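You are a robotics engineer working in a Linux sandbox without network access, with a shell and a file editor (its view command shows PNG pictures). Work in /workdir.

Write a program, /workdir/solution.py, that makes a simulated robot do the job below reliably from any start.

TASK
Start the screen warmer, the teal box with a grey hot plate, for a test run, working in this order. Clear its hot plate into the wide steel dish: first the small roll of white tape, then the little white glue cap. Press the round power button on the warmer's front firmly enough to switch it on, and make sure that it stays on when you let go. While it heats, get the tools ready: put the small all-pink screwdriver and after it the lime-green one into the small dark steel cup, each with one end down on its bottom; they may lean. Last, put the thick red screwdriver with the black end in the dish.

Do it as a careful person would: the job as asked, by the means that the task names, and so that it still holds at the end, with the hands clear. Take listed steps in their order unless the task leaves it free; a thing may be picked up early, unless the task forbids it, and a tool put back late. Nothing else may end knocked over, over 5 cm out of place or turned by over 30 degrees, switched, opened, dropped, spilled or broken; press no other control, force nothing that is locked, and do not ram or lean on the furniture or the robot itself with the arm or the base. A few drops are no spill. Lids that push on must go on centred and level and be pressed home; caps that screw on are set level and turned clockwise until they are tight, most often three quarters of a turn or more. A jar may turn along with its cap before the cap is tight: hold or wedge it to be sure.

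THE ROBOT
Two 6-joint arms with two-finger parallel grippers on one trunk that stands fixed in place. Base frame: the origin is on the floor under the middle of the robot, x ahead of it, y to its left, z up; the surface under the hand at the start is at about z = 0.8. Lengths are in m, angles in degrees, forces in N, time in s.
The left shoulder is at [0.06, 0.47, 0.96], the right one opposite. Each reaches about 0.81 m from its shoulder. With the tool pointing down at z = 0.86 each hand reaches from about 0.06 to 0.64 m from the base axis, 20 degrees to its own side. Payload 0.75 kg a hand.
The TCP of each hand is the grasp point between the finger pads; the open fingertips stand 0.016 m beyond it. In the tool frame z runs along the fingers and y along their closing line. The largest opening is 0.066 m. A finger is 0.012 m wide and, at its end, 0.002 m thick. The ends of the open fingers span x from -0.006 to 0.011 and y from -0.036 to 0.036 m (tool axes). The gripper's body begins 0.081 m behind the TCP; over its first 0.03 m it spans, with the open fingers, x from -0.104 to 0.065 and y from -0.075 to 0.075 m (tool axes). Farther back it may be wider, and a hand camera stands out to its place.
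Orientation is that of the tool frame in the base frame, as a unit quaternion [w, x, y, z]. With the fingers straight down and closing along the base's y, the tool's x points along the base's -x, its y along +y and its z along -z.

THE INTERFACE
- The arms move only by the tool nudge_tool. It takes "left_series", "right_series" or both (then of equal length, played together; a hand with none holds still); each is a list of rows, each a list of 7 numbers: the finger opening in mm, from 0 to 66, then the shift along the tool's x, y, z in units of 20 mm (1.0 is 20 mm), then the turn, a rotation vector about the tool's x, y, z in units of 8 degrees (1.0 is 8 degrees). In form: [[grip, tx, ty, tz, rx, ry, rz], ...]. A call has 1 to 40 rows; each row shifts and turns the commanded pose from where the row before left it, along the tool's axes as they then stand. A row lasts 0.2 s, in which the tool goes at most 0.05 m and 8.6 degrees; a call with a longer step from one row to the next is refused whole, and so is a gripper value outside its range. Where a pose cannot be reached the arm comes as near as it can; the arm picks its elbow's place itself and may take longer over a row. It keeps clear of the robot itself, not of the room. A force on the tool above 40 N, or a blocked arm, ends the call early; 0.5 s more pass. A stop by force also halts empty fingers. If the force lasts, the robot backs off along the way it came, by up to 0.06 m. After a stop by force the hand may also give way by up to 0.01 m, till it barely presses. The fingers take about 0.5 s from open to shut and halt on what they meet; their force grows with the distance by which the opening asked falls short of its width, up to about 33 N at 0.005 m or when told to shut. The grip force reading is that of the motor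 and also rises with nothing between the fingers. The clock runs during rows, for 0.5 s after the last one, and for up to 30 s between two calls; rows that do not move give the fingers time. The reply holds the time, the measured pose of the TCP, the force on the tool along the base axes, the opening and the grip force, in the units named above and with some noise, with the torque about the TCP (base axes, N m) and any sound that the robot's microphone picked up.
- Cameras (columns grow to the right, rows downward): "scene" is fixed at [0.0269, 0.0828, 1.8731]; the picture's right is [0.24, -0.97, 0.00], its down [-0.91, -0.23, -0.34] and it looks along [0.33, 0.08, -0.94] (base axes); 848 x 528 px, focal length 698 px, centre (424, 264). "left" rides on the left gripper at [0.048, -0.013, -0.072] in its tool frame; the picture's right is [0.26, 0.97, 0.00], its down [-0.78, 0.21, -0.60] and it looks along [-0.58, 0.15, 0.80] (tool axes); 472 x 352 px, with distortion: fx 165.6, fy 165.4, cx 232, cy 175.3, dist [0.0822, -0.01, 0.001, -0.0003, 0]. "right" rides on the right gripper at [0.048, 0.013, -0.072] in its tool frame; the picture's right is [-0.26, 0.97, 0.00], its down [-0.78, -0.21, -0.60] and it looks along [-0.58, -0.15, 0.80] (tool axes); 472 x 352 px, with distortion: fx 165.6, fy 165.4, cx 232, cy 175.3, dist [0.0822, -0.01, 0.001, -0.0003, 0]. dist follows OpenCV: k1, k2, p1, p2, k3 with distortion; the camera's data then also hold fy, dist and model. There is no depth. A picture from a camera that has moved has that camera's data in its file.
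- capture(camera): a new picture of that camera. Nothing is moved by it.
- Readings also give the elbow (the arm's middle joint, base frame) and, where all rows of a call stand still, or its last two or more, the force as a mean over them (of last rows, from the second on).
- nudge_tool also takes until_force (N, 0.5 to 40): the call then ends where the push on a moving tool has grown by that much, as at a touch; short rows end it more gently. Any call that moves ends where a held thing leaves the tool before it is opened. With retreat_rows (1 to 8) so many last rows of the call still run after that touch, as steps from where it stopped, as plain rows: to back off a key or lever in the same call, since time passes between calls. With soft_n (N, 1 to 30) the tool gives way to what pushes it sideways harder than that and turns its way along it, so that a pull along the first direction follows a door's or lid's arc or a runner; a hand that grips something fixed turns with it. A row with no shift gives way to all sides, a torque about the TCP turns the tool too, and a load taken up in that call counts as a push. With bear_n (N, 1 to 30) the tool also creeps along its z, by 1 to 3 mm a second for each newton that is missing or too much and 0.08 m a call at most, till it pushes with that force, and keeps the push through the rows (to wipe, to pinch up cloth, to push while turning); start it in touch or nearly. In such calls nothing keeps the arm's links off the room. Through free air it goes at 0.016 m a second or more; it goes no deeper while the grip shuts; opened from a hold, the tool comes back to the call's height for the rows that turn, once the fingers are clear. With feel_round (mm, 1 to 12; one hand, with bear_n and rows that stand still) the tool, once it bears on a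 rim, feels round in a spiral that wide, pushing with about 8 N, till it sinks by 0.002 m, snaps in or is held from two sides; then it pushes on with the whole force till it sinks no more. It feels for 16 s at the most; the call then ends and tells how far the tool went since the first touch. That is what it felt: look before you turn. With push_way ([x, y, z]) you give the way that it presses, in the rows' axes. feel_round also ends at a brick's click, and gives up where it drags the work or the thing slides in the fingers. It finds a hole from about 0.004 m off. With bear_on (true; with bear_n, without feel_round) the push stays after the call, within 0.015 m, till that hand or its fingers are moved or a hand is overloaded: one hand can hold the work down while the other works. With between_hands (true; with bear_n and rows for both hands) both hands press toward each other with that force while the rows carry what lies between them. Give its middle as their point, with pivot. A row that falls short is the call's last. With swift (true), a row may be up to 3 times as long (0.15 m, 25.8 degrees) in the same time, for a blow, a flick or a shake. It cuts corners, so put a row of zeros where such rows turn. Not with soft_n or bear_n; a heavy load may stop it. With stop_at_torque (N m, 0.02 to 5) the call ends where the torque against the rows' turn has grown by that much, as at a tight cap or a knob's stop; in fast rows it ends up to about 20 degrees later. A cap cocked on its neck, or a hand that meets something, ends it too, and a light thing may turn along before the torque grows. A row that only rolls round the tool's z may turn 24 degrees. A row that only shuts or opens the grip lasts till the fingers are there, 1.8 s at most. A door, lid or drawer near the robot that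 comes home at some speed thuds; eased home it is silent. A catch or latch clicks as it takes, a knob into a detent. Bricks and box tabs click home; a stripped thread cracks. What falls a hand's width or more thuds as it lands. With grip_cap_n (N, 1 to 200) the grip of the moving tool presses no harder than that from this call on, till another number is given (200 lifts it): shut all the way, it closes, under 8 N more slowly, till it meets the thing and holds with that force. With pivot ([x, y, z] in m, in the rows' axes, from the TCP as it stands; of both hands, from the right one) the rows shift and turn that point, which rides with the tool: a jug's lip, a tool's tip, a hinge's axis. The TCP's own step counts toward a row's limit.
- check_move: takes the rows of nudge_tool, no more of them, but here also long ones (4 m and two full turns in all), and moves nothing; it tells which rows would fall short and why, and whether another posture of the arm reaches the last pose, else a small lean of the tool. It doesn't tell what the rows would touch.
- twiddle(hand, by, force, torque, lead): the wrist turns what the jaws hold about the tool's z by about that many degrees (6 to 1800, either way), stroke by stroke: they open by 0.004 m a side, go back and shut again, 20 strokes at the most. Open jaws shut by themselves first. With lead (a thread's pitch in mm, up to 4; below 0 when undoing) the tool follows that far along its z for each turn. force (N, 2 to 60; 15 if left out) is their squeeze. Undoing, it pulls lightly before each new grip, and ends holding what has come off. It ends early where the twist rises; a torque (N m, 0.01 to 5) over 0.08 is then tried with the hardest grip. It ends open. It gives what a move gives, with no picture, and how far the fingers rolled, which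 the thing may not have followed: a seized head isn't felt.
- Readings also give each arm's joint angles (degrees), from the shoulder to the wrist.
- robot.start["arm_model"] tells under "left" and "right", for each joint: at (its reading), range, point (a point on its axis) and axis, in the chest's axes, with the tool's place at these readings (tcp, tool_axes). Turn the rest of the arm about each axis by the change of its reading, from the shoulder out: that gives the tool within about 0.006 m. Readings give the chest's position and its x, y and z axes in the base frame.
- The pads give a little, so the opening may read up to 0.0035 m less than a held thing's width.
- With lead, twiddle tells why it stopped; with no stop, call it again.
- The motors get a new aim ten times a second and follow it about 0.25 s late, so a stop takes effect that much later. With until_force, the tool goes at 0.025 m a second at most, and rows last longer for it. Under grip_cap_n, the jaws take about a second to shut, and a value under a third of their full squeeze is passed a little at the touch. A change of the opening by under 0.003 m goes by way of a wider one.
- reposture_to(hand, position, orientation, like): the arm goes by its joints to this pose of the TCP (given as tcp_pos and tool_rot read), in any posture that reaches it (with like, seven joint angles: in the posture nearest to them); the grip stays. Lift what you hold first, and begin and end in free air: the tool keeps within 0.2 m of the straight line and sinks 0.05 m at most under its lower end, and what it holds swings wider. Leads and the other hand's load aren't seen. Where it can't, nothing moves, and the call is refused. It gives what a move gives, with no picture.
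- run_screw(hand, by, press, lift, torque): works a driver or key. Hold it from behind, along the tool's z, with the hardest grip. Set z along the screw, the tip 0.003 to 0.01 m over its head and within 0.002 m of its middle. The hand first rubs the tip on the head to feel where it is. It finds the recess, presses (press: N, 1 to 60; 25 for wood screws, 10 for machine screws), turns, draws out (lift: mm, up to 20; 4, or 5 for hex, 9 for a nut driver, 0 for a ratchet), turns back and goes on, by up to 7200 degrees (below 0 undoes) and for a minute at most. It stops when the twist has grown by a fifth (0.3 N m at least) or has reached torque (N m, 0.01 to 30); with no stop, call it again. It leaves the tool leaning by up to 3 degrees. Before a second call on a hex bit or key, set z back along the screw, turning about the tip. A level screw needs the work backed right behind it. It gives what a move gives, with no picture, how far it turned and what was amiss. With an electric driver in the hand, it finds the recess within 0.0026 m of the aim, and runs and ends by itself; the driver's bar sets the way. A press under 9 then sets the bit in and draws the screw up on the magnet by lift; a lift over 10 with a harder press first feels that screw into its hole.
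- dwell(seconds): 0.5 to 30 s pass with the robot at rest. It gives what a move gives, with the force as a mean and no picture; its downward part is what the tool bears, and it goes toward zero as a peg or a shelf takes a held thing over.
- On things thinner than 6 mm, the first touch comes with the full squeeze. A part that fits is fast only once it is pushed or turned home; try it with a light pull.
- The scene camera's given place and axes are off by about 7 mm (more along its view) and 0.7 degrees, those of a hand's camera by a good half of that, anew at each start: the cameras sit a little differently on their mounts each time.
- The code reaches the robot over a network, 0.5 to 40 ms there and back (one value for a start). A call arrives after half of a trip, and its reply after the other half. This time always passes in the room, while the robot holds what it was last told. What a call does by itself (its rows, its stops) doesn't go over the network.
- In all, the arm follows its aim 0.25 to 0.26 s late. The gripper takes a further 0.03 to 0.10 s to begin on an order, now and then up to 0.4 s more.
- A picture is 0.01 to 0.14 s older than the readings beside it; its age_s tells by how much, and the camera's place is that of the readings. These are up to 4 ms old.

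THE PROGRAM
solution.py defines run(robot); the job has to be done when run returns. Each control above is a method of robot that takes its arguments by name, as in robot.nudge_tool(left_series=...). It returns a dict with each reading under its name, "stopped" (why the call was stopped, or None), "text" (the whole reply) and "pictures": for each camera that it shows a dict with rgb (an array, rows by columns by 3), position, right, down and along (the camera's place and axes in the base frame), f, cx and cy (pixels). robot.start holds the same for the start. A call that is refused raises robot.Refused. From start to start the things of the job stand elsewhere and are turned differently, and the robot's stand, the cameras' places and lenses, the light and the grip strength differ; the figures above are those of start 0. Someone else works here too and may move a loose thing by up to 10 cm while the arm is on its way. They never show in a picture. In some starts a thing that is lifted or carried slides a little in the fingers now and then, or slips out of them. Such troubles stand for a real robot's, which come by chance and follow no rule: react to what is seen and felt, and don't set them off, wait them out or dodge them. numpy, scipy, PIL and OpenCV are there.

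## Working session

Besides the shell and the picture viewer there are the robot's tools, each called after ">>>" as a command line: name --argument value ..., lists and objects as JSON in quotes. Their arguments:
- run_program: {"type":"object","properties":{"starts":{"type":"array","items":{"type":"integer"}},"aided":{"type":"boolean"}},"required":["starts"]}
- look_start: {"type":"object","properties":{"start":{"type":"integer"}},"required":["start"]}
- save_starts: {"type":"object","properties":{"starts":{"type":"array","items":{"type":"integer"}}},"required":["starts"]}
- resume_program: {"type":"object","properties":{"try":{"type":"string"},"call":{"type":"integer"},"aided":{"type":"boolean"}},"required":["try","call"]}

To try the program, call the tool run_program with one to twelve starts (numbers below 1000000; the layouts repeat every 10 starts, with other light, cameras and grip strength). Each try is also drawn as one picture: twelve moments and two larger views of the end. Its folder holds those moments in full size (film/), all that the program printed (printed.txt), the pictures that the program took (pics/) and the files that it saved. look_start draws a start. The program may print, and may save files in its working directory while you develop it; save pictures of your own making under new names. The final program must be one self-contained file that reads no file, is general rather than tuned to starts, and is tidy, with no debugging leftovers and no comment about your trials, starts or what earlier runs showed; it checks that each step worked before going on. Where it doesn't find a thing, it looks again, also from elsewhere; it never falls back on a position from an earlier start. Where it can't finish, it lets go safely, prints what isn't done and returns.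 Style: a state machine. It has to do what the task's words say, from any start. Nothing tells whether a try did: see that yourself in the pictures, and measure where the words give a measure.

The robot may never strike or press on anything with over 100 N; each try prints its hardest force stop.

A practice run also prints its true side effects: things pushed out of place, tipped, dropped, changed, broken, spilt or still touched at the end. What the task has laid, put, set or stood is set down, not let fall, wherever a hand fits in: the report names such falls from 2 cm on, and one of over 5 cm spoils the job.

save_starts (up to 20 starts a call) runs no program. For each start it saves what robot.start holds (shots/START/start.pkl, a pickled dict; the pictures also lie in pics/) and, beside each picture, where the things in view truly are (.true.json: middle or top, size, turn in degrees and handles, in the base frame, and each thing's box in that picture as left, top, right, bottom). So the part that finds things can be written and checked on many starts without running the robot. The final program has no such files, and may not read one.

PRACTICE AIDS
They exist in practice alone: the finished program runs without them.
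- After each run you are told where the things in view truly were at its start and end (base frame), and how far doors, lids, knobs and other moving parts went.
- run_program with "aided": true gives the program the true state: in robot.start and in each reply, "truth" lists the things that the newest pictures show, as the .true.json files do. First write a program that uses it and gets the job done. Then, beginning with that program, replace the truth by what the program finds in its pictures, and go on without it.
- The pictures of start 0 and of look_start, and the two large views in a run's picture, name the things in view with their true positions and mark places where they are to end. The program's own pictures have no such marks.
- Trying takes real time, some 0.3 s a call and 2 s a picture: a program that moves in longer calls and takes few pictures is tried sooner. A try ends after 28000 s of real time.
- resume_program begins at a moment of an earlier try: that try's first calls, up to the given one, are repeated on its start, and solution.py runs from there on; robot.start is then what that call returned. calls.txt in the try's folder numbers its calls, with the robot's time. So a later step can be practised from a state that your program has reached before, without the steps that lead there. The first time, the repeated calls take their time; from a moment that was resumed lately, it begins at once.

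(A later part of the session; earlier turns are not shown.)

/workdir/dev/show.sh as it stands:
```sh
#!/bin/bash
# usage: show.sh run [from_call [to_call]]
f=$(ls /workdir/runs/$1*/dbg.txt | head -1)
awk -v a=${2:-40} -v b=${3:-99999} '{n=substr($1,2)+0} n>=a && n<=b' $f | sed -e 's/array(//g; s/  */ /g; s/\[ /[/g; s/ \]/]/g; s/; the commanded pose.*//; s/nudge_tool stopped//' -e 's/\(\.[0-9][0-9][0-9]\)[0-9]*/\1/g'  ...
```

```bash
cd /workdir; dev/show.sh 009_start0 20 999 'moved|viewpoint|gone|step|NEXT|replan' | cut -c1-140
```

```text
[36 84s] match screen warmer on None 0.69 ([0.389, 0.649, 0.843]), [-0., -0., 1.])) [0]
[36 84s] match screen warmer on None 0.73 ([0.390, 0.651, 0.840]), [-0., -0., 1.])) [13, 14, 15, 16]
[36 84s] match steel dish on None 0.54 ([0.597, -0.017, 0.822]), [0., 0., 1.])) [0]
[36 84s] match steel dish on None 0.5 ([0.599, -0.018, 0.818]), [0., 0., 1.])) [13, 14, 15, 16]
[36 84s] match steel cup on None 0.46 ([0.313 , 0.095, 0.824]), [0., 0., 1.])) [0]
[36 84s] match steel cup on None 0.41 ([0.313, 0.095, 0.823]), [0., 0., 1.])) [13, 14, 15, 16]
[36 84s] match pink screwdriver on None 0.54 ([0.504, -0.227, 0.805]), [0.08, 0.99, 0.1])) [0]
[36 84s] match pink screwdriver on screen warmer 0.16 ([0.323, 0.649, 0.890]), [0.02, -1. , 0.02])) [0]
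[36 84s] match pink screwdriver on steel dish 0.11 ([0.490, -0.037, 0.837]), [0.94, -0.03, -0.34])) [0]
[36 84s] match pink screwdriver on steel cup 0.0 None [0]
[36 84s] match pink screwdriver on None 0.59 ([0.503, -0.229, 0.805]), [0.13, 0.99, -0.01])) [13, 14, 15, 16]
[36 84s] match lime-green screwdriver on None 0.56 ([0.377, 0.233, 0.806]), [-0.8 , -0.59, 0.09])) [0]
[36 84s] match lime-green screwdriver on screen warmer 0.0 None [0]
[36 84s] match lime-green screwdriver on steel dish 0.0 None [0]
[36 84s] match lime-green screwdriver on steel cup 0.0 None [0]
[36 84s] match lime-green screwdriver on None 0.61 ([0.378, 0.234, 0.805]), [-0.8 , -0.59, 0.04])) [13, 14, 15, 16]
[36 84s] match red screwdriver on None 0.37 ([0.494, 0.166, 0.805]), [-0.98, 0.21, 0.05])) [0]
[36 84s] match red screwdriver on screen warmer 0.0 None [0]
[36 84s] match red screwdriver on steel dish 0.0 None [0]
[36 84s] match red screwdriver on steel cup 0.0 None [0]
[36 84s] match red screwdriver on None 0.44 ([0.494, 0.166, 0.805]), [-0.98, 0.22, 0.03])) [13, 14, 15, 16]
[36 84s] table 0.797 0.799
[44 121s] match tape roll on screen warmer 0.53 ([0.425, 0.582, 0.891]), [0., 0., 1.])) [17, 18, 19, 20]
[44 121s] match glue cap on screen warmer 0.35 ([0.356 , 0.583, 0.893]), [0., 0., 1.])) [17, 18, 19, 20]
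[45 121s] ===== FIND tape roll
[50 138s] match tape roll on screen warmer 0.4 ([0.425, 0.582, 0.889]), [0., 0., 1.])) [22, 23, 24]
[50 138s] ===== PICK tape roll
[50 138s] plans [1.95 2.32]
[50 138s] grasp [2.519 43.984 -98.377] place [1.980 11.763 -40.217 0. 0.]
[54 155s] follow tape roll 0.62 [0.058 1.497 0.] [25]
[56 157s] follow tape roll 0.61 [0.221 0.252 0.] [26]
[60 163s] gripped 0.031 0.033 12.3
[61 165s] ===== CARRY tape roll
[62 165s] load tape roll 0.43 0.031 [-0.177 0.346 0.731 0. 0.013 -0.124] 27
[65 173s] follow steel dish 0.58 [-0.554 0.867 0.] [28]
[65 173s] ===== PUT tape roll
[67 180s] load tape roll 0.47 0.031 [0.054 -0.058 2.663 0. -0.857 0.106] 30
[75 193s] ===== CHECK tape roll
[83 213s] match steel dish on None 0.55 ([0.598, -0.017, 0.819]), [0., 0., 1.])) [32, 33, 34]
[83 213s] match tape roll on steel dish 0.43 ([0.602, -0.006, 0.818]), [0., 0., 1.])) [32, 33]
[83 213s] CHECK tape roll True True
[84 213s] ===== FIND glue cap
[89 226s] match glue cap on screen warmer 0.2 ([0.393, 0.673, 0.893]), [0., 0., 1.])) [36, 37, 38]
[89 226s] match glue cap on None 0.14 ([0.275, 0.656, 0.804]), [0.14, -0.99, -0.02])) [36, 37, 38]
[89 226s] match glue cap on steel dish 0.0 None [36, 37, 38]
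[89 226s] match glue cap on steel cup 0.0 None [36, 37, 38]
[94 238s] match glue cap on screen warmer 0.31 ([0.392, 0.675 , 0.893]), [0., 0., 1.])) [37, 39, 40, 41]
[94 238s] match glue cap on None 0.13 ([0.264, 0.578, 0.806]), [0.96, -0.27, 0.05])) [37, 39, 40, 41]
[94 238s] match glue cap on steel dish 0.0 None [37, 39, 40, 41]
[94 238s] match glue cap on steel cup 0.0 None [37, 39, 40, 41]
[102 256s] match glue cap on screen warmer 0.45 ([0.392, 0.674, 0.893]), [0., 0., 1.])) [42, 43, 44, 45]
[107 269s] match glue cap on screen warmer 0.4 ([0.392, 0.675, 0.892]), [0., 0., 1.])) [46, 47, 48]
[107 269s] ===== PICK glue cap
[107 269s] plans [1.03 1.92]
[107 269s] grasp [3.920 40.278 176.009] place [-15.678 31.048 -56.887 0. 0.]
[111 288s] follow glue cap 0.68 [0.411 -1.804 0.] [49]
[113 290s] follow glue cap 0.62 [-0.568 -0.203 0.] [50]
[117 297s] gripped 0.011 0.012 12.9
[118 299s] ===== CARRY glue cap
[119 299s] load glue cap 0.45 0.011 [-2.584 0.889 -0.539 -0. 2.065 0.927] 51
[122 304s] follow steel dish 0.64 [-0.184 0.218 0.] [52]
[122 304s] ===== PUT glue cap
[124 312s] load glue cap 0.53 0.011 [-1.169 -0.333 4.084 -0. -5.271 -0.187] 54
[133 327s] ===== CHECK glue cap
[141 348s] match steel dish on None 0.54 ([0.598, -0.017, 0.819]), [0., 0., 1.])) [56, 57, 58]
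[141 348s] match tape roll on steel dish 0.46 ([0.602, -0.006, 0.819]), [0., 0., 1.])) [56, 57]
[141 348s] CHECK tape roll True True
[141 348s] match glue cap on steel dish 0.39 ([0.582, 0.017, 0.823]), [0., 0., 1.])) [56, 57]
[141 348s] CHECK glue cap True True
[142 348s] ===== PRESS power button
[146 362s] button 0.699 [0.310 0.573 0.835] [60, 61]
[146 362s] display [6. 7. 8. 8.] 61
[152 375s] push [-5.011 -0.377 -0.746] [-6.7 -6.7 7.8]
[153 376s] push [-3.541 -0.575 -0.469] [-4.6 -3.1 -13.]
[154 377s] SOUND ['heard: click']
[154 377s] push [-2.546 -0.356 -0.477] [-7.6 -2.1 -10.]
[155 378s] push home [-0.666 0.594 -0.450] [-15.4 -7.2 10.9]
[161 388s] display [9. 10. 10. 11.] 62
[161 388s] SETBACK the warmer did not stay on
[161 388s] ===== RECOVER power button
[167 394s] ===== PRESS power button
[171 400s] button 0.701 [0.310 0.574 0.835] [64, 65]
[171 400s] display [7. 7. 9. 9.] 65
[177 412s] push [-5.388 0.948 -0.586] [-6.8 -7.2 8.9]
[178 413s] push [-4.072 -0.275 -1.070] [-4.8 -1. -14.4]
[179 414s] push [-3.359 -0.059 -0.873] [-5.8 -1.8 -14.8]
[180 415s] SOUND ['heard: click']
[180 415s] push [-2.157 0.160 -0.781] [-6.4 -0.9 -15.2]
[181 416s] push home [-0.856 0.144 -0.397] [-13.1 -4.6 2.1]
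[187 427s] display [26. 109. 225. 233.7] 66
[188 427s] ===== FIND pink screwdriver
[194 442s] match pink screwdriver on None 0.61 ([0.503, -0.228, 0.804]), [0.13, 0.99, -0.03])) [68, 69, 70]
[194 442s] ===== PICK pink screwdriver
[194 442s] plans [0.38 0.38]
[194 442s] grasp [18.943 88.184 -0.020] place [-16.455 -3.810 9.210 35.868 1.484]
[199 461s] follow pink screwdriver 0.62 [-0.655 -1.838 0.] [71]
[201 463s] follow pink screwdriver 0.61 [-0.138 -0.271 0.] [72]
[206 470s] gripped 0.010 0.012 21.5
[207 472s] ===== CARRY pink screwdriver
[208 472s] load pink screwdriver 0.54 0.010 [-0.498 -0.126 0.757 0. -4.012 -1.044] 73
[211 478s] follow steel cup 0.44 [-1.029 -1.532 0.] [74]
[211 478s] ===== PUT pink screwdriver
[213 486s] load pink screwdriver 0.45 0.010 [1.741 -0.025 4.197 0. 1.366 -0.397] 76
[224 503s] ===== CHECK pink screwdriver
[231 517s] match steel cup on None 0.38 ([0.312, 0.094, 0.822]), [0., 0., 1.])) [78, 79, 80]
[231 517s] match pink screwdriver on steel cup 0.51 ([0.328, 0.089, 0.842]), [0.63, -0.14, 0.76])) [78, 79]
[231 517s] CHECK pink screwdriver True True
[232 517s] ===== FIND lime-green screwdriver
[239 543s] match lime-green screwdriver on None 0.58 ([0.378, 0.233, 0.802]), [-0.8 , -0.6 , 0.05])) [82, 83, 84]
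[239 543s] ===== PICK lime-green screwdriver
[239 543s] plans [1.13 1.17]
[239 543s] grasp [16.528 73.309 -0.077] place [-13.329 10.569 22.616 20.882 0.445]
[245 575s] follow lime-green screwdriver 0.67 [0.632 -0.115 0.] [85]
[247 577s] follow lime-green screwdriver 0.69 [-0.067 0.035 0.] [86]
[252 585s] gripped 0.011 0.013 20.7
[253 587s] ===== CARRY lime-green screwdriver
[254 587s] load lime-green screwdriver 0.61 0.011 [0.643 1.077 -4.738 0. -0.351 0.556] 87
[257 592s] follow steel cup 0.38 [0.944 0.223 0.] [88]
[257 592s] ===== PUT lime-green screwdriver
[259 598s] load lime-green screwdriver 0.54 0.011 [0.880 -0.747 1.488 0. -4.194 -0.338] 90
[269 614s] ===== CHECK lime-green screwdriver
[276 627s] match steel cup on None 0.28 ([0.312, 0.095, 0.823]), [0., 0., 1.])) [92, 93, 94]
[278 635s] match steel cup on None 0.3 ([0.311, 0.095, 0.822]), [0., 0., 1.])) [95]
[283 650s] match steel cup on None 0.24 ([0.312, 0.091, 0.822]), [0., 0., 1.])) [96, 97, 98]
[317 730s] match steel cup on None 0.22 ([0.693, -0.833, 0.823]), [0., 0., 1.])) [111, 112, 113, 114]
[324 766s] match steel cup on None 0.19 ([0.602, -0.952, 0.824]), [0., 0., 1.])) [115, 116, 117]
[331 788s] match steel cup on None 0.15 ([0.680, -0.825, 0.825]), [0., 0., 1.])) [116, 118, 119, 120]
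[331 788s] SETBACK the steel cup is not to be seen
[331 788s] ===== RECOVER lime-green screwdriver
[337 796s] match pink screwdriver on steel cup 0.56 ([0.332, 0.090, 0.855]), [0.27, 0.15, 0.95])) [121]
[337 796s] ===== FIND lime-green screwdriver
[343 811s] match lime-green screwdriver on steel cup 0.52 ([0.323, 0.103, 0.847]), [0.56, 0.35, 0.75])) [122, 123, 124]
[343 811s] ===== CHECK lime-green screwdriver
[348 824s] match steel cup on None 0.27 ([0.308, 0.090, 0.822]), [0., 0., 1.])) [125, 126, 127]
[350 832s] match steel cup on None 0.27 ([0.307, 0.092, 0.822]), [0., 0., 1.])) [128]
[355 847s] match steel cup on None 0.26 ([0.309, 0.091, 0.820]), [0., 0., 1.])) [129, 130, 131]
[388 922s] match steel cup on None 0.24 ([0.307, 0.092, 0.821]), [0., 0., 1.])) [144, 145, 146, 147]
[393 945s] match steel cup on None 0.3 ([0.309, 0.090, 0.823]), [0., 0., 1.])) [148, 149, 150]
[393 945s] match pink screwdriver on steel cup 0.39 ([0.332, 0.089, 0.853]), [0.46, 0.33, 0.82])) [148, 149]
[393 945s] CHECK pink screwdriver True True
[393 945s] match lime-green screwdriver on steel cup 0.52 ([0.321, 0.103, 0.849]), [0.43, 0.4 , 0.81])) [148, 149]
[393 945s] CHECK lime-green screwdriver True True
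[394 945s] ===== FIND red screwdriver
[399 957s] match red screwdriver on None 0.46 ([0.494, 0.167, 0.806]), [-0.98, 0.22, 0.02])) [152, 153, 154]
[399 957s] ===== PICK red screwdriver
[399 957s] plans [0.62 0.67]
[399 957s] grasp [15.782 66.711 -0.041] place [-47.799 27.825 127.998 114.244 0.449]
[404 979s] follow red screwdriver 0.53 [1.839 -1.982 0.] [155]
[406 981s] follow red screwdriver 0.55 [-0.259 -0.089 0.] [156]
[410 987s] gripped 0.013 0.016 21.0
[411 989s] ===== CARRY red screwdriver
[412 989s] load red screwdriver 0.45 0.013 [-4.523 0.536 0.623 0. 5.245 0.237] 157
[416 1001s] follow steel dish 0.61 [-0.520 -0.053 0.] [158]
[416 1001s] ===== PUT red screwdriver
[419 1015s] load red screwdriver 0.49 0.013 [-0.949 0.429 0.969 0. 0.277 0.016] 160
[432 1032s] ===== CHECK red screwdriver
[441 1056s] match steel dish on None 0.53 ([0.598, -0.017, 0.819]), [0., 0., 1.])) [162, 163, 164]
[441 1056s] match tape roll on steel dish 0.42 ([0.602, -0.006, 0.819]), [0., 0., 1.])) [162, 163]
[441 1056s] CHECK tape roll True True
[441 1056s] match glue cap on steel dish 0.4 ([0.581, 0.017, 0.824]), [0., 0., 1.])) [162, 163]
[441 1056s] CHECK glue cap True True
[441 1056s] match red screwdriver on steel dish 0.36 ([0.604, -0.035, 0.832]), [-0.92, 0.36, -0.13])) [162, 163]
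[441 1056s] CHECK red screwdriver True True
[441 1056s] ===== REVIEW red screwdriver
[446 1071s] match steel cup on None 0.29 ([0.309, 0.091, 0.823]), [0., 0., 1.])) [165, 166, 167]
[446 1071s] match pink screwdriver on steel cup 0.45 ([0.331, 0.088, 0.849]), [0.47, 0.34, 0.81])) [165, 166]
[446 1071s] CHECK pink screwdriver True True
[446 1071s] match lime-green screwdriver on steel cup 0.56 ([0.320, 0.104, 0.850]), [0.33, 0.37, 0.87])) [165, 166]
[446 1071s] CHECK lime-green screwdriver True True
[450 1084s] button 0.704 [0.310 0.573 0.835] [168, 169]
[450 1084s] display [34. 152. 247. 251.] 169
[450 1084s] ===== FINISH red screwdriver
[451 1088s] cpu 159.677
```

```bash
cd /workdir && ls && ls dev dev/src && wc -l dev/src/*.py && cat dev/build.sh dev/show.sh
```

```text
__pycache__
dev
pics
runs
shots
solution.py
start0
view
dev:
base.py
build.sh
e1.py
e2.py
e3.py
evalcal.py
fitplay.py
fric.py
inhand.py
lag.py
lib.py
meas.py
mont.py
plot.py
pt.py
rec.py
sfm.pkl
sfm.py
sfm1.py
sfm2.pkl
sfm2.py
sfm3.py
sfm4.py
show.sh
src
t1.py
t2.py
tab.py
tplan.py
truth.py

dev/src:
01_head.py
02_geom.py
03_view.py
04_calib.py
05_arm.py
06_shapes.py
07_see.py
08_plan.py
09_scout.py
10_job.py
   56 dev/src/01_head.py
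  187 dev/src/02_geom.py
  121 dev/src/03_view.py
  178 dev/src/04_calib.py
  201 dev/src/05_arm.py
  263 dev/src/06_shapes.py
  342 dev/src/07_see.py
  342 dev/src/08_plan.py
  199 dev/src/09_scout.py
  263 dev/src/10_job.py
 2152 total
#!/bin/bash
# usage: build.sh final | build.sh dev [experiment.py]
cd /workdir
if [ "$1" = final ]; then cat dev/src/*.py > solution.py
else cat dev/src/*.py $2 dev/rec.py > solution.py; fi
python3 -m py_compile solution.py && wc -l solution.py
#!/bin/bash
# usage: show.sh run [from_call [to_call]]
f=$(ls /workdir/runs/$1*/dbg.txt | head -1)
awk -v a=${2:-40} -v b=${3:-99999} '{n=substr($1,2)+0} n>=a && n<=b' $f | sed -e 's/array(//g; s/  */ /g; s/\[ /[/g; s/ \]/]/g; s/; the commanded pose.*//; s/nudge_tool stopped//' -e 's/\(\.[0-9][0-9][0-9]\)[0-9]*/\1/g' | grep -v -E "${4:-XXXX}" | cut -c1-170
```

```bash
cd /workdir && cat dev/src/01*.py dev/src/02*.py dev/src/03*.py dev/src/04*.py
```

```text
"""Starts the screen warmer for a test run and gets the tools ready.

The robot first calibrates its arms and cameras from pictures of the bench. A state
machine then takes the steps in their order: each step looks for what it needs, plans
the reach, acts, and checks the outcome in new pictures before the next one begins.

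Lengths are in m and angles in radians, unless a name or a comment says otherwise.
Poses are 4 x 4 matrices in the base frame.
"""

import collections
import copy
import enum
import functools
import itertools
from dataclasses import dataclass

import cv2
import numpy as np
from scipy import ndimage, sparse
from scipy.sparse.csgraph import connected_components
from scipy.spatial.distance import cdist
from scipy.spatial.transform import Rotation

MM = 0.001
DEG = np.pi / 180
UP = np.array([0.0, 0.0, 1.0])
SIDES = ("left", "right")

NOMINAL_TABLE_Z = 0.8
ROW_TIME = 0.2
FINGERTIP = 0.016
TIP = np.array([4 * MM, 0, FINGERTIP])
FULL_OPENING = 0.066
# With a straighter elbow than this, the joints' friction reads as a large force on the tool.
EASY_BEND = 42 * DEG
# A finger's cross-sections: tool z, extent along tool x, thickness outward from the pad.
FINGER_SECTIONS = (
    (FINGERTIP, (0.000, 0.008), 0.002),
    (-0.025, (-0.019, 0.015), 0.018),
    (-0.046, (-0.028, 0.026), 0.024),
    (-0.078, (-0.025, 0.019), 0.024),
)
# The rest of the hand as boxes in the tool frame: rail, camera, bracket and wrist.
HAND_BOXES = (
    ((-0.023, 0.020), (-0.076, 0.076), (-0.100, -0.078)),
    ((0.045, 0.066), (-0.028, 0.028), (-0.095, -0.072)),
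    ((-0.115, -0.070), (-0.025, 0.025), (-0.135, -0.095)),
    ((-0.040, 0.040), (-0.040, 0.040), (-0.220, -0.100)),
)


class Setback(Exception):
    """A step did not work out this time; it may be tried again."""


# ---------------------------------------------------------------------------- geometry


def unit(v):
    v = np.asarray(v, float)
    return v / np.maximum(np.linalg.norm(v, axis=-1, keepdims=True), 1e-12)


def level(heading):
    """The horizontal unit vector with this heading."""
    heading = np.asarray(heading, float)
    return np.stack([np.cos(heading), np.sin(heading), np.zeros_like(heading)], axis=-1)


def heading_of(v):
    return np.arctan2(v[..., 1], v[..., 0])


def wrapped(angle):
    return (angle + np.pi) % (2 * np.pi) - np.pi


def rotation(vector):
    vector = np.asarray(vector, float)
    matrix = Rotation.from_rotvec(vector.reshape(-1, 3)).as_matrix()
    return matrix.reshape(vector.shape[:-1] + (3, 3))


def rotation_vector(matrix):
    return Rotation.from_matrix(matrix).as_rotvec()


def make_pose(position, axes):
    position, axes = np.asarray(position, float), np.asarray(axes, float)
    pose = np.zeros(np.broadcast_shapes(position.shape[:-1], axes.shape[:-2]) + (4, 4))
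    pose[..., :3, :3] = axes
    pose[..., :3, 3] = position
    pose[..., 3, 3] = 1
    return pose


def shifted(pose, shift):
    return make_pose(pose[..., :3, 3] + shift, pose[..., :3, :3])


def nudged(pose, change):
    """The pose after a shift and a turn about its own origin, both in base axes."""
    axes = rotation(change[..., 3:]) @ pose[..., :3, :3]
    return make_pose(pose[..., :3, 3] + change[..., :3], axes)


def difference(pose, origin):
    """The change that nudged() needs to get from origin to pose."""
    turn = rotation_vector(pose[:3, :3] @ origin[:3, :3].T)
    return np.r_[pose[:3, 3] - origin[:3, 3], turn]


def carry(pose, points):
    """Points given in a pose's own frame, in the frame that the pose is given in."""
    return points @ np.swapaxes(pose[..., :3, :3], -1, -2) + pose[..., None, :3, 3]


def tool_axes(heading, tilt):
    """Fingers that close horizontally and lean from straight down toward the heading.

    The hand camera sits on the side away from the heading and looks toward it.
    """
    heading, tilt = np.broadcast_arrays(heading, tilt)
    z = level(heading) * np.sin(tilt)[..., None] - UP * np.cos(tilt)[..., None]
    y = level(heading + np.pi / 2)
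    return np.stack([np.cross(y, z), y, z], axis=-1)


def axis_axes(heading, lean):
    """Axes whose z leans from straight up toward the heading; their y is horizontal."""
    return tool_axes(heading, np.pi - np.asarray(lean, float))


def lean_of(pose):
    return np.arccos(np.clip(pose[..., 2, 2], -1, 1))


def grid(*values):
    """Every combination of the values, as one array for each argument."""
    return [a.ravel() for a in np.meshgrid(*values, indexing="ij")]


def span(half_width, step):
    count = int(round(half_width / step))
    return np.arange(-count, count + 1) * step


def maximise(score, start, spread, rounds, count=100):
    """Climbs from the start by drawing trials around the best ones of the round before."""
    random = np.random.default_rng(0)
    best = mean = np.asarray(start, float)
    covariance = np.diag(np.broadcast_to(spread, best.shape) ** 2.0)
    for _ in range(rounds):
        trials = np.vstack([best, random.multivariate_normal(mean, covariance, count)])
        scores = score(trials)
        elite = trials[np.argsort(-scores)[: count // 8]]
        steps = elite - mean
        covariance = 0.3 * covariance + 0.7 * steps.T @ steps / len(steps)
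        best, mean = elite[0], elite.mean(axis=0)
    return best, scores.max()


class Chain:
    """Kinematics of one arm: waist, shoulder, elbow and a spherical wrist."""

    def __init__(self, model, chest):
        self.used = [i for i, (low, high) in enumerate(model["range"]) if high > low]
        self.limits = np.take(model["range"], self.used, axis=0) * DEG
        self.axes = unit(np.take(model["axis"], self.used, axis=0)) @ chest[:3, :3].T
        self.points = carry(chest, np.take(model["point"], self.used, axis=0))
        axes = Rotation.from_matrix(np.transpose(model["tool_axes"])).as_matrix()
        self.tool = chest @ make_pose(model["tcp"], axes)
        self.tool, self.axes, self.points = self.frames(-self.angles(model["at"]))
        self.shoulder = self.points[1]
        self.ahead = np.cross(self.axes[1], UP)
        links = np.diff(self.points[[1, 2, 4]], axis=0)
        self.link_lengths = np.linalg.norm(links, axis=1)
        self.link_pitches = np.arctan2(links @ self.ahead, links[:, 2])
        # The stretched elbow and the straight wrist count as limits too.
        self.limits[[2, 4], 0] = self.link_pitches[0] - self.link_pitches[1], 0

    def angles(self, reading):
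        return np.take(reading, self.used) * DEG

    def frames(self, joints):
        """The tool's pose, and each joint's axis and a point on it."""
        link = np.broadcast_to(np.eye(4), joints.shape[:-1] + (4, 4))
        axes, points = [], []
        for i, (axis, point) in enumerate(zip(self.axes, self.points)):
            axes.append(link[..., :3, :3] @ axis)
            points.append(link[..., :3, :3] @ point + link[..., :3, 3])
            turn = rotation(joints[..., i, None] * axis)
            link = link @ make_pose(point - turn @ point, turn)
        return link @ self.tool, np.stack(axes, axis=-2), np.stack(points, axis=-2)

    def forward(self, joints):
        return self.frames(joints)[0]

    def reach(self, pose):
        """The line from the shoulder to the wrist."""
        return carry(pose @ np.linalg.inv(self.tool), self.points[4:5])[..., 0, :] - self.shoulder

    def drawn_in(self, pose, bend):
        """The pose, brought nearer on its level until the elbow has at least this bend."""
        reach, (a, b) = self.reach(pose), self.link_lengths
        most = np.sqrt(a * a + b * b + 2 * a * b * np.cos(bend) - reach[..., 2] ** 2)
        excess = np.maximum(np.linalg.norm(reach[..., :2], axis=-1) - most, 0)
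        return shifted(pose, -excess[..., None] * level(heading_of(reach)))

    def bend(self, joints):
        return joints[..., 2] - self.limits[2, 0]

    def inverse(self, pose):
        """Joint angles with the elbow up; beyond its reach the elbow is overstretched."""
        motion, reach = pose @ np.linalg.inv(self.tool), self.reach(pose)
        a, b = self.link_lengths
        cosine = (np.sum(reach**2, axis=-1) - a * a - b * b) / (2 * a * b)
        bend = np.arccos(np.clip(cosine, -1, 1))
        pitch = np.arctan2(np.linalg.norm(reach[..., :2], axis=-1), reach[..., 2])
        arm = [
            wrapped(heading_of(reach) - heading_of(self.ahead)) * self.axes[0, 2],
            pitch - np.arctan2(b * np.sin(bend), a + b * np.cos(bend)) - self.link_pitches[0],
            bend + self.limits[2, 0] - 2 * np.maximum(cosine - 1, 0),
        ]
        turned = np.eye(3)
        for angle, axis in zip(arm, self.axes):
            turned = turned @ rotation(angle[..., None] * axis)
        basis = np.column_stack([*self.axes[3:5], np.cross(*self.axes[3:5])])
        m = basis.T @ np.swapaxes(turned, -1, -2) @ motion[..., :3, :3] @ basis
        hand = [
            np.arctan2(m[..., 1, 0], -m[..., 2, 0]),
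            np.arccos(np.clip(m[..., 0, 0], -1, 1)),
            np.arctan2(m[..., 0, 1], m[..., 0, 2]) * np.sign(self.axes[3] @ self.axes[5]),
        ]
        return np.stack(arm + hand, axis=-1)

    def margin(self, joints):
        """How far the joints keep off their limits; the singular ones count a third."""
        below = (joints - self.limits[:, 0]) / (1, 1, 3, 1, 3, 1)
        return np.minimum(below, self.limits[:, 1] - joints).min(axis=-1)


# ------------------------------------------------------------------------------- views


def finger_pieces(opening):
    """The corners of the convex pieces that make up both fingers, in the tool frame."""
    half = opening / 2
    return [
        np.array([
            (x, sign * y, z)
            for z, xs, thickness in sections
            for x in xs
            for y in (half, half + thickness)
        ])
        for sign in (-1, 1)
        for sections in zip(FINGER_SECTIONS, FINGER_SECTIONS[1:])
    ]


def box_corners(box):
    return np.column_stack(grid(*box))


def lookup(image, pixels):
    """The image's values at these pixel places, and zero outside the picture."""
    flat = pixels.astype(np.float32).reshape(-1, 2)
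    padded = np.pad(flat, ((0, 1024 - len(flat) % 1024), (0, 0))).reshape(-1, 1024, 2)
    values = cv2.remap(image, padded, None, cv2.INTER_LINEAR)
    values = values.reshape((-1,) + image.shape[2:])[: len(flat)]
    return values.reshape(pixels.shape[:-1] + image.shape[2:])


class View:
    """A picture with its lens, its camera's pose, and a mask of what the robot hides."""

    def __init__(self, camera, picture):
        self.camera = camera
        self.rgb = np.ascontiguousarray(picture["rgb"][..., :3])
        axes = np.column_stack([picture["right"], picture["down"], picture["along"]])
        self.read_pose = make_pose(picture["position"], Rotation.from_matrix(axes).as_matrix())
        self.pose = self.read_pose
        self.focal = np.array([picture["f"], picture.get("fy", picture["f"])])
        self.centre = np.array([picture["cx"], picture["cy"]])
        self.distortion = np.asarray(picture.get("dist", np.zeros(5)), float)
        self.joints = None
        self.clear = np.ones(self.rgb.shape[:2], np.float32)

    @property
    def position(self):
        return self.pose[:3, 3]

    def project(self, points):
        """Pixel places of points; those behind or far beside the camera get -1000."""
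        local = (points - self.position) @ self.pose[:3, :3]
        depth = np.maximum(local[..., 2], 1e-6)
        x, y = local[..., 0] / depth, local[..., 1] / depth
        k1, k2, p1, p2, _ = self.distortion
        r2 = x * x + y * y
        gain = 1 + r2 * (k1 + r2 * k2)
        u = x * gain + 2 * p1 * x * y + p2 * (r2 + 2 * x * x)
        v = y * gain + 2 * p2 * x * y + p1 * (r2 + 2 * y * y)
        pixels = np.stack([u, v], axis=-1) * self.focal + self.centre
        return np.where((r2 < 5)[..., None], pixels, -1000.0)

    def bearings(self, pixels):
        """Unit rays through pixels, in the camera's own axes."""
        ideal = (np.reshape(pixels, (-1, 1, 2)) - self.centre) / self.focal
        criteria = (cv2.TERM_CRITERIA_COUNT, 20, 0)
        flat = cv2.undistortPointsIter(ideal, np.eye(3), self.distortion, None, None, criteria)
        return unit(np.column_stack([flat.reshape(-1, 2), np.ones(len(flat))]))

    def cast(self, pixels, height):
        """Where the rays through these pixels come down to this height."""
        rays = self.bearings(pixels) @ self.pose[:3, :3].T
        rays = rays[rays[:, 2] < -0.2]
        return self.position + rays * (height - self.position[2]) / rays[:, 2:]

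    def pixel_size(self, points):
        """How long a stretch one pixel covers at these points."""
        return np.maximum((points - self.position) @ self.pose[:3, 2], 0.02) / self.focal[0]

    def sample(self, image, points):
        return lookup(image, self.project(points))

    def hide(self, corners, margin=0):
        """Masks the convex body with these corners."""
        share = np.linspace(0, 0.5, 12)[:, None, None, None]
        pixels = self.project(corners[:, None] * share + corners[None] * (1 - share))
        pixels = pixels[pixels[..., 0] > -1000]
        if len(pixels):
            hull = cv2.convexHull(np.round(pixels).astype(np.int32))
            cv2.fillConvexPoly(self.clear, hull, 0)
            cv2.polylines(self.clear, [hull], True, 0, 2 * margin + 1)

    def without(self, bodies):
        """A copy of this view with more convex bodies masked."""
        view = copy.copy(self)
        view.clear = self.clear.copy()
        for corners in bodies:
            view.hide(corners, margin=1)
        return view


class Sheet:
    """A grid of points on a horizontal plane, onto which views are rectified."""

    def __init__(self, low, high, height, step):
        x, y = np.meshgrid(*(np.arange(low[i], high[i], step) for i in (0, 1)), indexing="ij")
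        self.points = np.dstack([x, y, np.full_like(x, height)])
        self.step = step

    @classmethod
    def around(cls, centre, reach, height, step):
        return cls(centre[:2] - reach, centre[:2] + reach, height, step)

    def place(self, cells):
        """The points at (row, column) cells, which need not be whole numbers."""
        cells = np.asarray(cells, float)
        flat = np.concatenate([cells, np.zeros(cells.shape[:-1] + (1,))], axis=-1)
        return self.points[0, 0] + flat * self.step


# ------------------------------------------------------------------------- calibration


class Features:
    """SIFT features of a view, taken from its picture rectified onto the table."""

    def __init__(self, view, bounds):
        height = view.position[2] - NOMINAL_TABLE_Z
        low = np.maximum(view.position[:2] - 2 * height, bounds[0])
        high = np.minimum(view.position[:2] + 2 * height, bounds[1])
        sheet = Sheet(low, high, NOMINAL_TABLE_Z, np.clip(height / 270, 0.6 * MM, 1.1 * MM))
        grey = cv2.cvtColor(view.rgb, cv2.COLOR_RGB2GRAY)
        image = view.sample((255 * (grey / 255) ** 0.6).astype(np.uint8), sheet.points)
        usable = (view.sample(view.clear, sheet.points) > 0.99).astype(np.uint8)
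        usable = cv2.erode(usable, np.ones((9, 9)))
        sift = cv2.SIFT_create(3000, contrastThreshold=0.02, enable_precise_upscale=True)
        spots = {k.pt: k for k in sift.detect(image, usable) if k.size < 14}
        for spot in spots.values():
            spot.angle = 0
        spots, descriptors = sift.compute(image, list(spots.values()))
        if not spots:
            raise Setback(f"the {view.camera} camera shows no detail of the bench")
        self.points = sheet.place([spot.pt[::-1] for spot in spots])
        self.bearings = view.bearings(view.project(self.points))
        self.descriptors = np.sqrt(descriptors / (descriptors.sum(axis=1, keepdims=True) + 1))

    def match(self, other):
        """Index pairs of alike features that also agree about the table's plane."""
        likeness = self.descriptors @ other.descriptors.T
        apart = cdist(self.points, other.points)
        likeness[apart > 0.07] = 0
        rows = np.arange(len(likeness))
        best = likeness.argmax(axis=1)
        mutual = likeness.argmax(axis=0)[best] == rows
        first = likeness[rows, best]
        likeness[rows, best] = 0
        good = mutual & (first > 0.85) & (1 - first < 0.6 * (1 - likeness.max(axis=1)))
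        pairs = np.column_stack([rows[good], best[good]])
        if len(pairs) >= 10:
            here, there = self.points[pairs[:, 0], :2], other.points[pairs[:, 1], :2]
            _, agree = cv2.findHomography(here / MM, there / MM, cv2.RANSAC, 2.5)
            if agree is not None and agree.sum() >= 10:
                return pairs[agree[:, 0] > 0]
        return pairs[:0]


class Calibration:
    """Where the hands and cameras truly are, as opposed to where they are read.

    The unknowns are each arm's joint offsets, each camera's seat on its mount and the
    table's height. They are fitted to features that several views have in common.
    """

    JOINTS = {"left": slice(0, 6), "right": slice(12, 18)}
    MOUNT = {"left": slice(6, 12), "right": slice(18, 24), "scene": slice(24, 30)}
    ARM_SPREAD = [1.0 * DEG] * 3 + [3.0 * DEG] * 3 + [4 * MM] * 3 + [0.4 * DEG] * 3
    SPREAD = np.array(2 * ARM_SPREAD + [8 * MM] * 3 + [0.7 * DEG] * 3 + [5 * MM])
    VIEW_SPREAD = np.array([0.5 * MM] * 3 + [0.12 * DEG] * 3)

    def __init__(self, chains):
        self.chains = chains
        self.values = np.zeros(len(self.SPREAD))

    @property
    def table(self):
        return NOMINAL_TABLE_Z + self.values[-1]

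    def offsets(self, side):
        return self.values[self.JOINTS[side]]

    def correction(self, side, joints, values=None):
        """The motion that takes whatever rides on a hand from its read to its true place."""
        values = self.values if values is None else values
        true, read = self.chains[side].forward(joints + [values[self.JOINTS[side]], np.zeros(6)])
        return true @ np.linalg.inv(read)

    def camera_pose(self, view, values=None):
        values = self.values if values is None else values
        seat = values[self.MOUNT[view.camera]]
        pose = view.read_pose @ make_pose(seat[:3], rotation(seat[3:]))
        if view.camera in SIDES:
            pose = self.correction(view.camera, view.joints, values) @ pose
        return pose

    def fit(self, views, bounds):
        """Adjusts the unknowns; tells for each view how many features bear it out."""
        owner, track, bearings, points = self._tracks([Features(v, bounds) for v in views])
        poses = np.array([self.camera_pose(view) for view in views])
        focal = np.array([view.focal[0] for view in views])[owner]
        across = unit(np.cross(bearings, [0, 1, 0]))
        normals = np.stack([across, np.cross(bearings, across)], axis=1) * focal[:, None, None]
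        for softness in np.maximum(20 * 0.65 ** np.arange(16), 0.7):
            miss = self._step(views, poses, points, owner, track, normals, softness)
        for view in views:
            view.pose = self.camera_pose(view)
        return np.bincount(owner, miss < 1.0, len(views))

    @staticmethod
    def _tracks(features):
        """Joins matched features into tracks that each stand for one point of the bench."""
        first = np.cumsum([0] + [len(f.points) for f in features])
        links = np.concatenate([
            features[i].match(features[j]) + (first[i], first[j])
            for i, j in itertools.combinations(range(len(features)), 2)
        ])
        if len(links) < 100:
            raise Setback("the cameras' pictures have too little in common")
        graph = sparse.coo_matrix((np.ones(len(links)), links.T), shape=(first[-1],) * 2)
        label = connected_components(graph, directed=False)[1]
        shared = np.bincount(label)[label] >= 2
        owner = np.repeat(np.arange(len(features)), np.diff(first))[shared]
        _, sample, track = np.unique(label[shared], return_index=True, return_inverse=True)
        bearings = np.concatenate([f.bearings for f in features])[shared]
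        points = np.concatenate([f.points for f in features])[shared][sample]
        return owner, track, bearings, points

    def _step(self, views, poses, points, owner, track, normals, softness):
        """One Gauss-Newton step of the bundle adjustment; returns the misses in pixels."""
        count, unknowns = len(points), len(self.values)
        size = 6 * len(views) + unknowns

        def rows(values, first_column, width):
            """Sparse Jacobian rows, each with one run of values from its first column on."""
            values = values.reshape(-1, values.shape[-1])
            columns = first_column.reshape(-1, 1) + np.arange(values.shape[1])
            starts = np.arange(len(values) + 1) * values.shape[1]
            shape = (len(values), width)
            return sparse.csr_matrix((values.ravel(), columns.ravel(), starts), shape=shape)

        # Each feature's ray should pass through its point.
        offset = points[track] - poses[owner, :3, 3]
        distance = np.linalg.norm(offset, axis=1)[:, None, None]
        ray = unit(offset)[:, None, :]
        planes = normals @ np.swapaxes(poses[owner, :3, :3], 1, 2)
        error = np.sum(planes * ray, axis=2)
        miss = np.linalg.norm(error, axis=1)
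        weight = (2 / np.sqrt(1 + (miss / softness) ** 2))[:, None, None]
        slope = (planes - error[..., None] * ray) / distance * weight
        turn = np.cross(planes, ray) * weight
        by_point = [rows(slope, np.repeat(3 * track, 2), 3 * count)]
        by_camera = [rows(np.dstack([-slope, turn]), np.repeat(6 * owner, 2), size)]
        errors = [(error * weight[..., 0]).ravel()]

        # Most points lie on the table or on flat things; none lies under it.
        rise = points[:, 2] - self.table
        spread = np.where(rise > 0, 2.5 * MM, 1.5 * MM)
        weight = 0.3 / np.sqrt(spread**2 + rise**2)[:, None]
        by_point.append(rows(weight, 3 * np.arange(count) + 2, 3 * count))
        by_camera.append(rows(-weight, np.full(count, size - 1), size))
        errors.append(rise * weight[:, 0])

        # Each view stands near where the unknowns put it, and these are small.
        prior = np.diag(1 / np.r_[np.tile(self.VIEW_SPREAD, len(views)), self.SPREAD])
        departure = []
        for i, view in enumerate(views):
            expected = self.camera_pose(view)
            departure.append(difference(poses[i], expected))
            for k, probe in enumerate(np.eye(unknowns) * 1e-5):
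                change = difference(self.camera_pose(view, self.values + probe), expected) / 1e-5
                prior[6 * i : 6 * i + 6, k - unknowns] = -change / self.VIEW_SPREAD
        departure = np.r_[np.ravel(departure), self.values] * np.diag(prior)

        by_point, by_camera = sparse.vstack(by_point), sparse.vstack(by_camera)
        errors = np.concatenate(errors)
        blocks = (by_point.T @ by_point + sparse.identity(3 * count)).tobsr((3, 3))
        blocks.data = np.linalg.inv(blocks.data)
        mixed = by_camera.T @ by_point
        pull = by_point.T @ errors
        normal = (by_camera.T @ by_camera - mixed @ blocks @ mixed.T).toarray() + prior.T @ prior
        gradient = by_camera.T @ errors - mixed @ (blocks @ pull) + prior.T @ departure
        step = -np.linalg.solve(normal, gradient)
        points -= (blocks @ (pull + mixed.T @ step)).reshape(-1, 3)
        for i in range(len(views)):
            poses[i] = nudged(poses[i], step[6 * i : 6 * i + 6])
        self.values += step[-unknowns:]
        return miss
```

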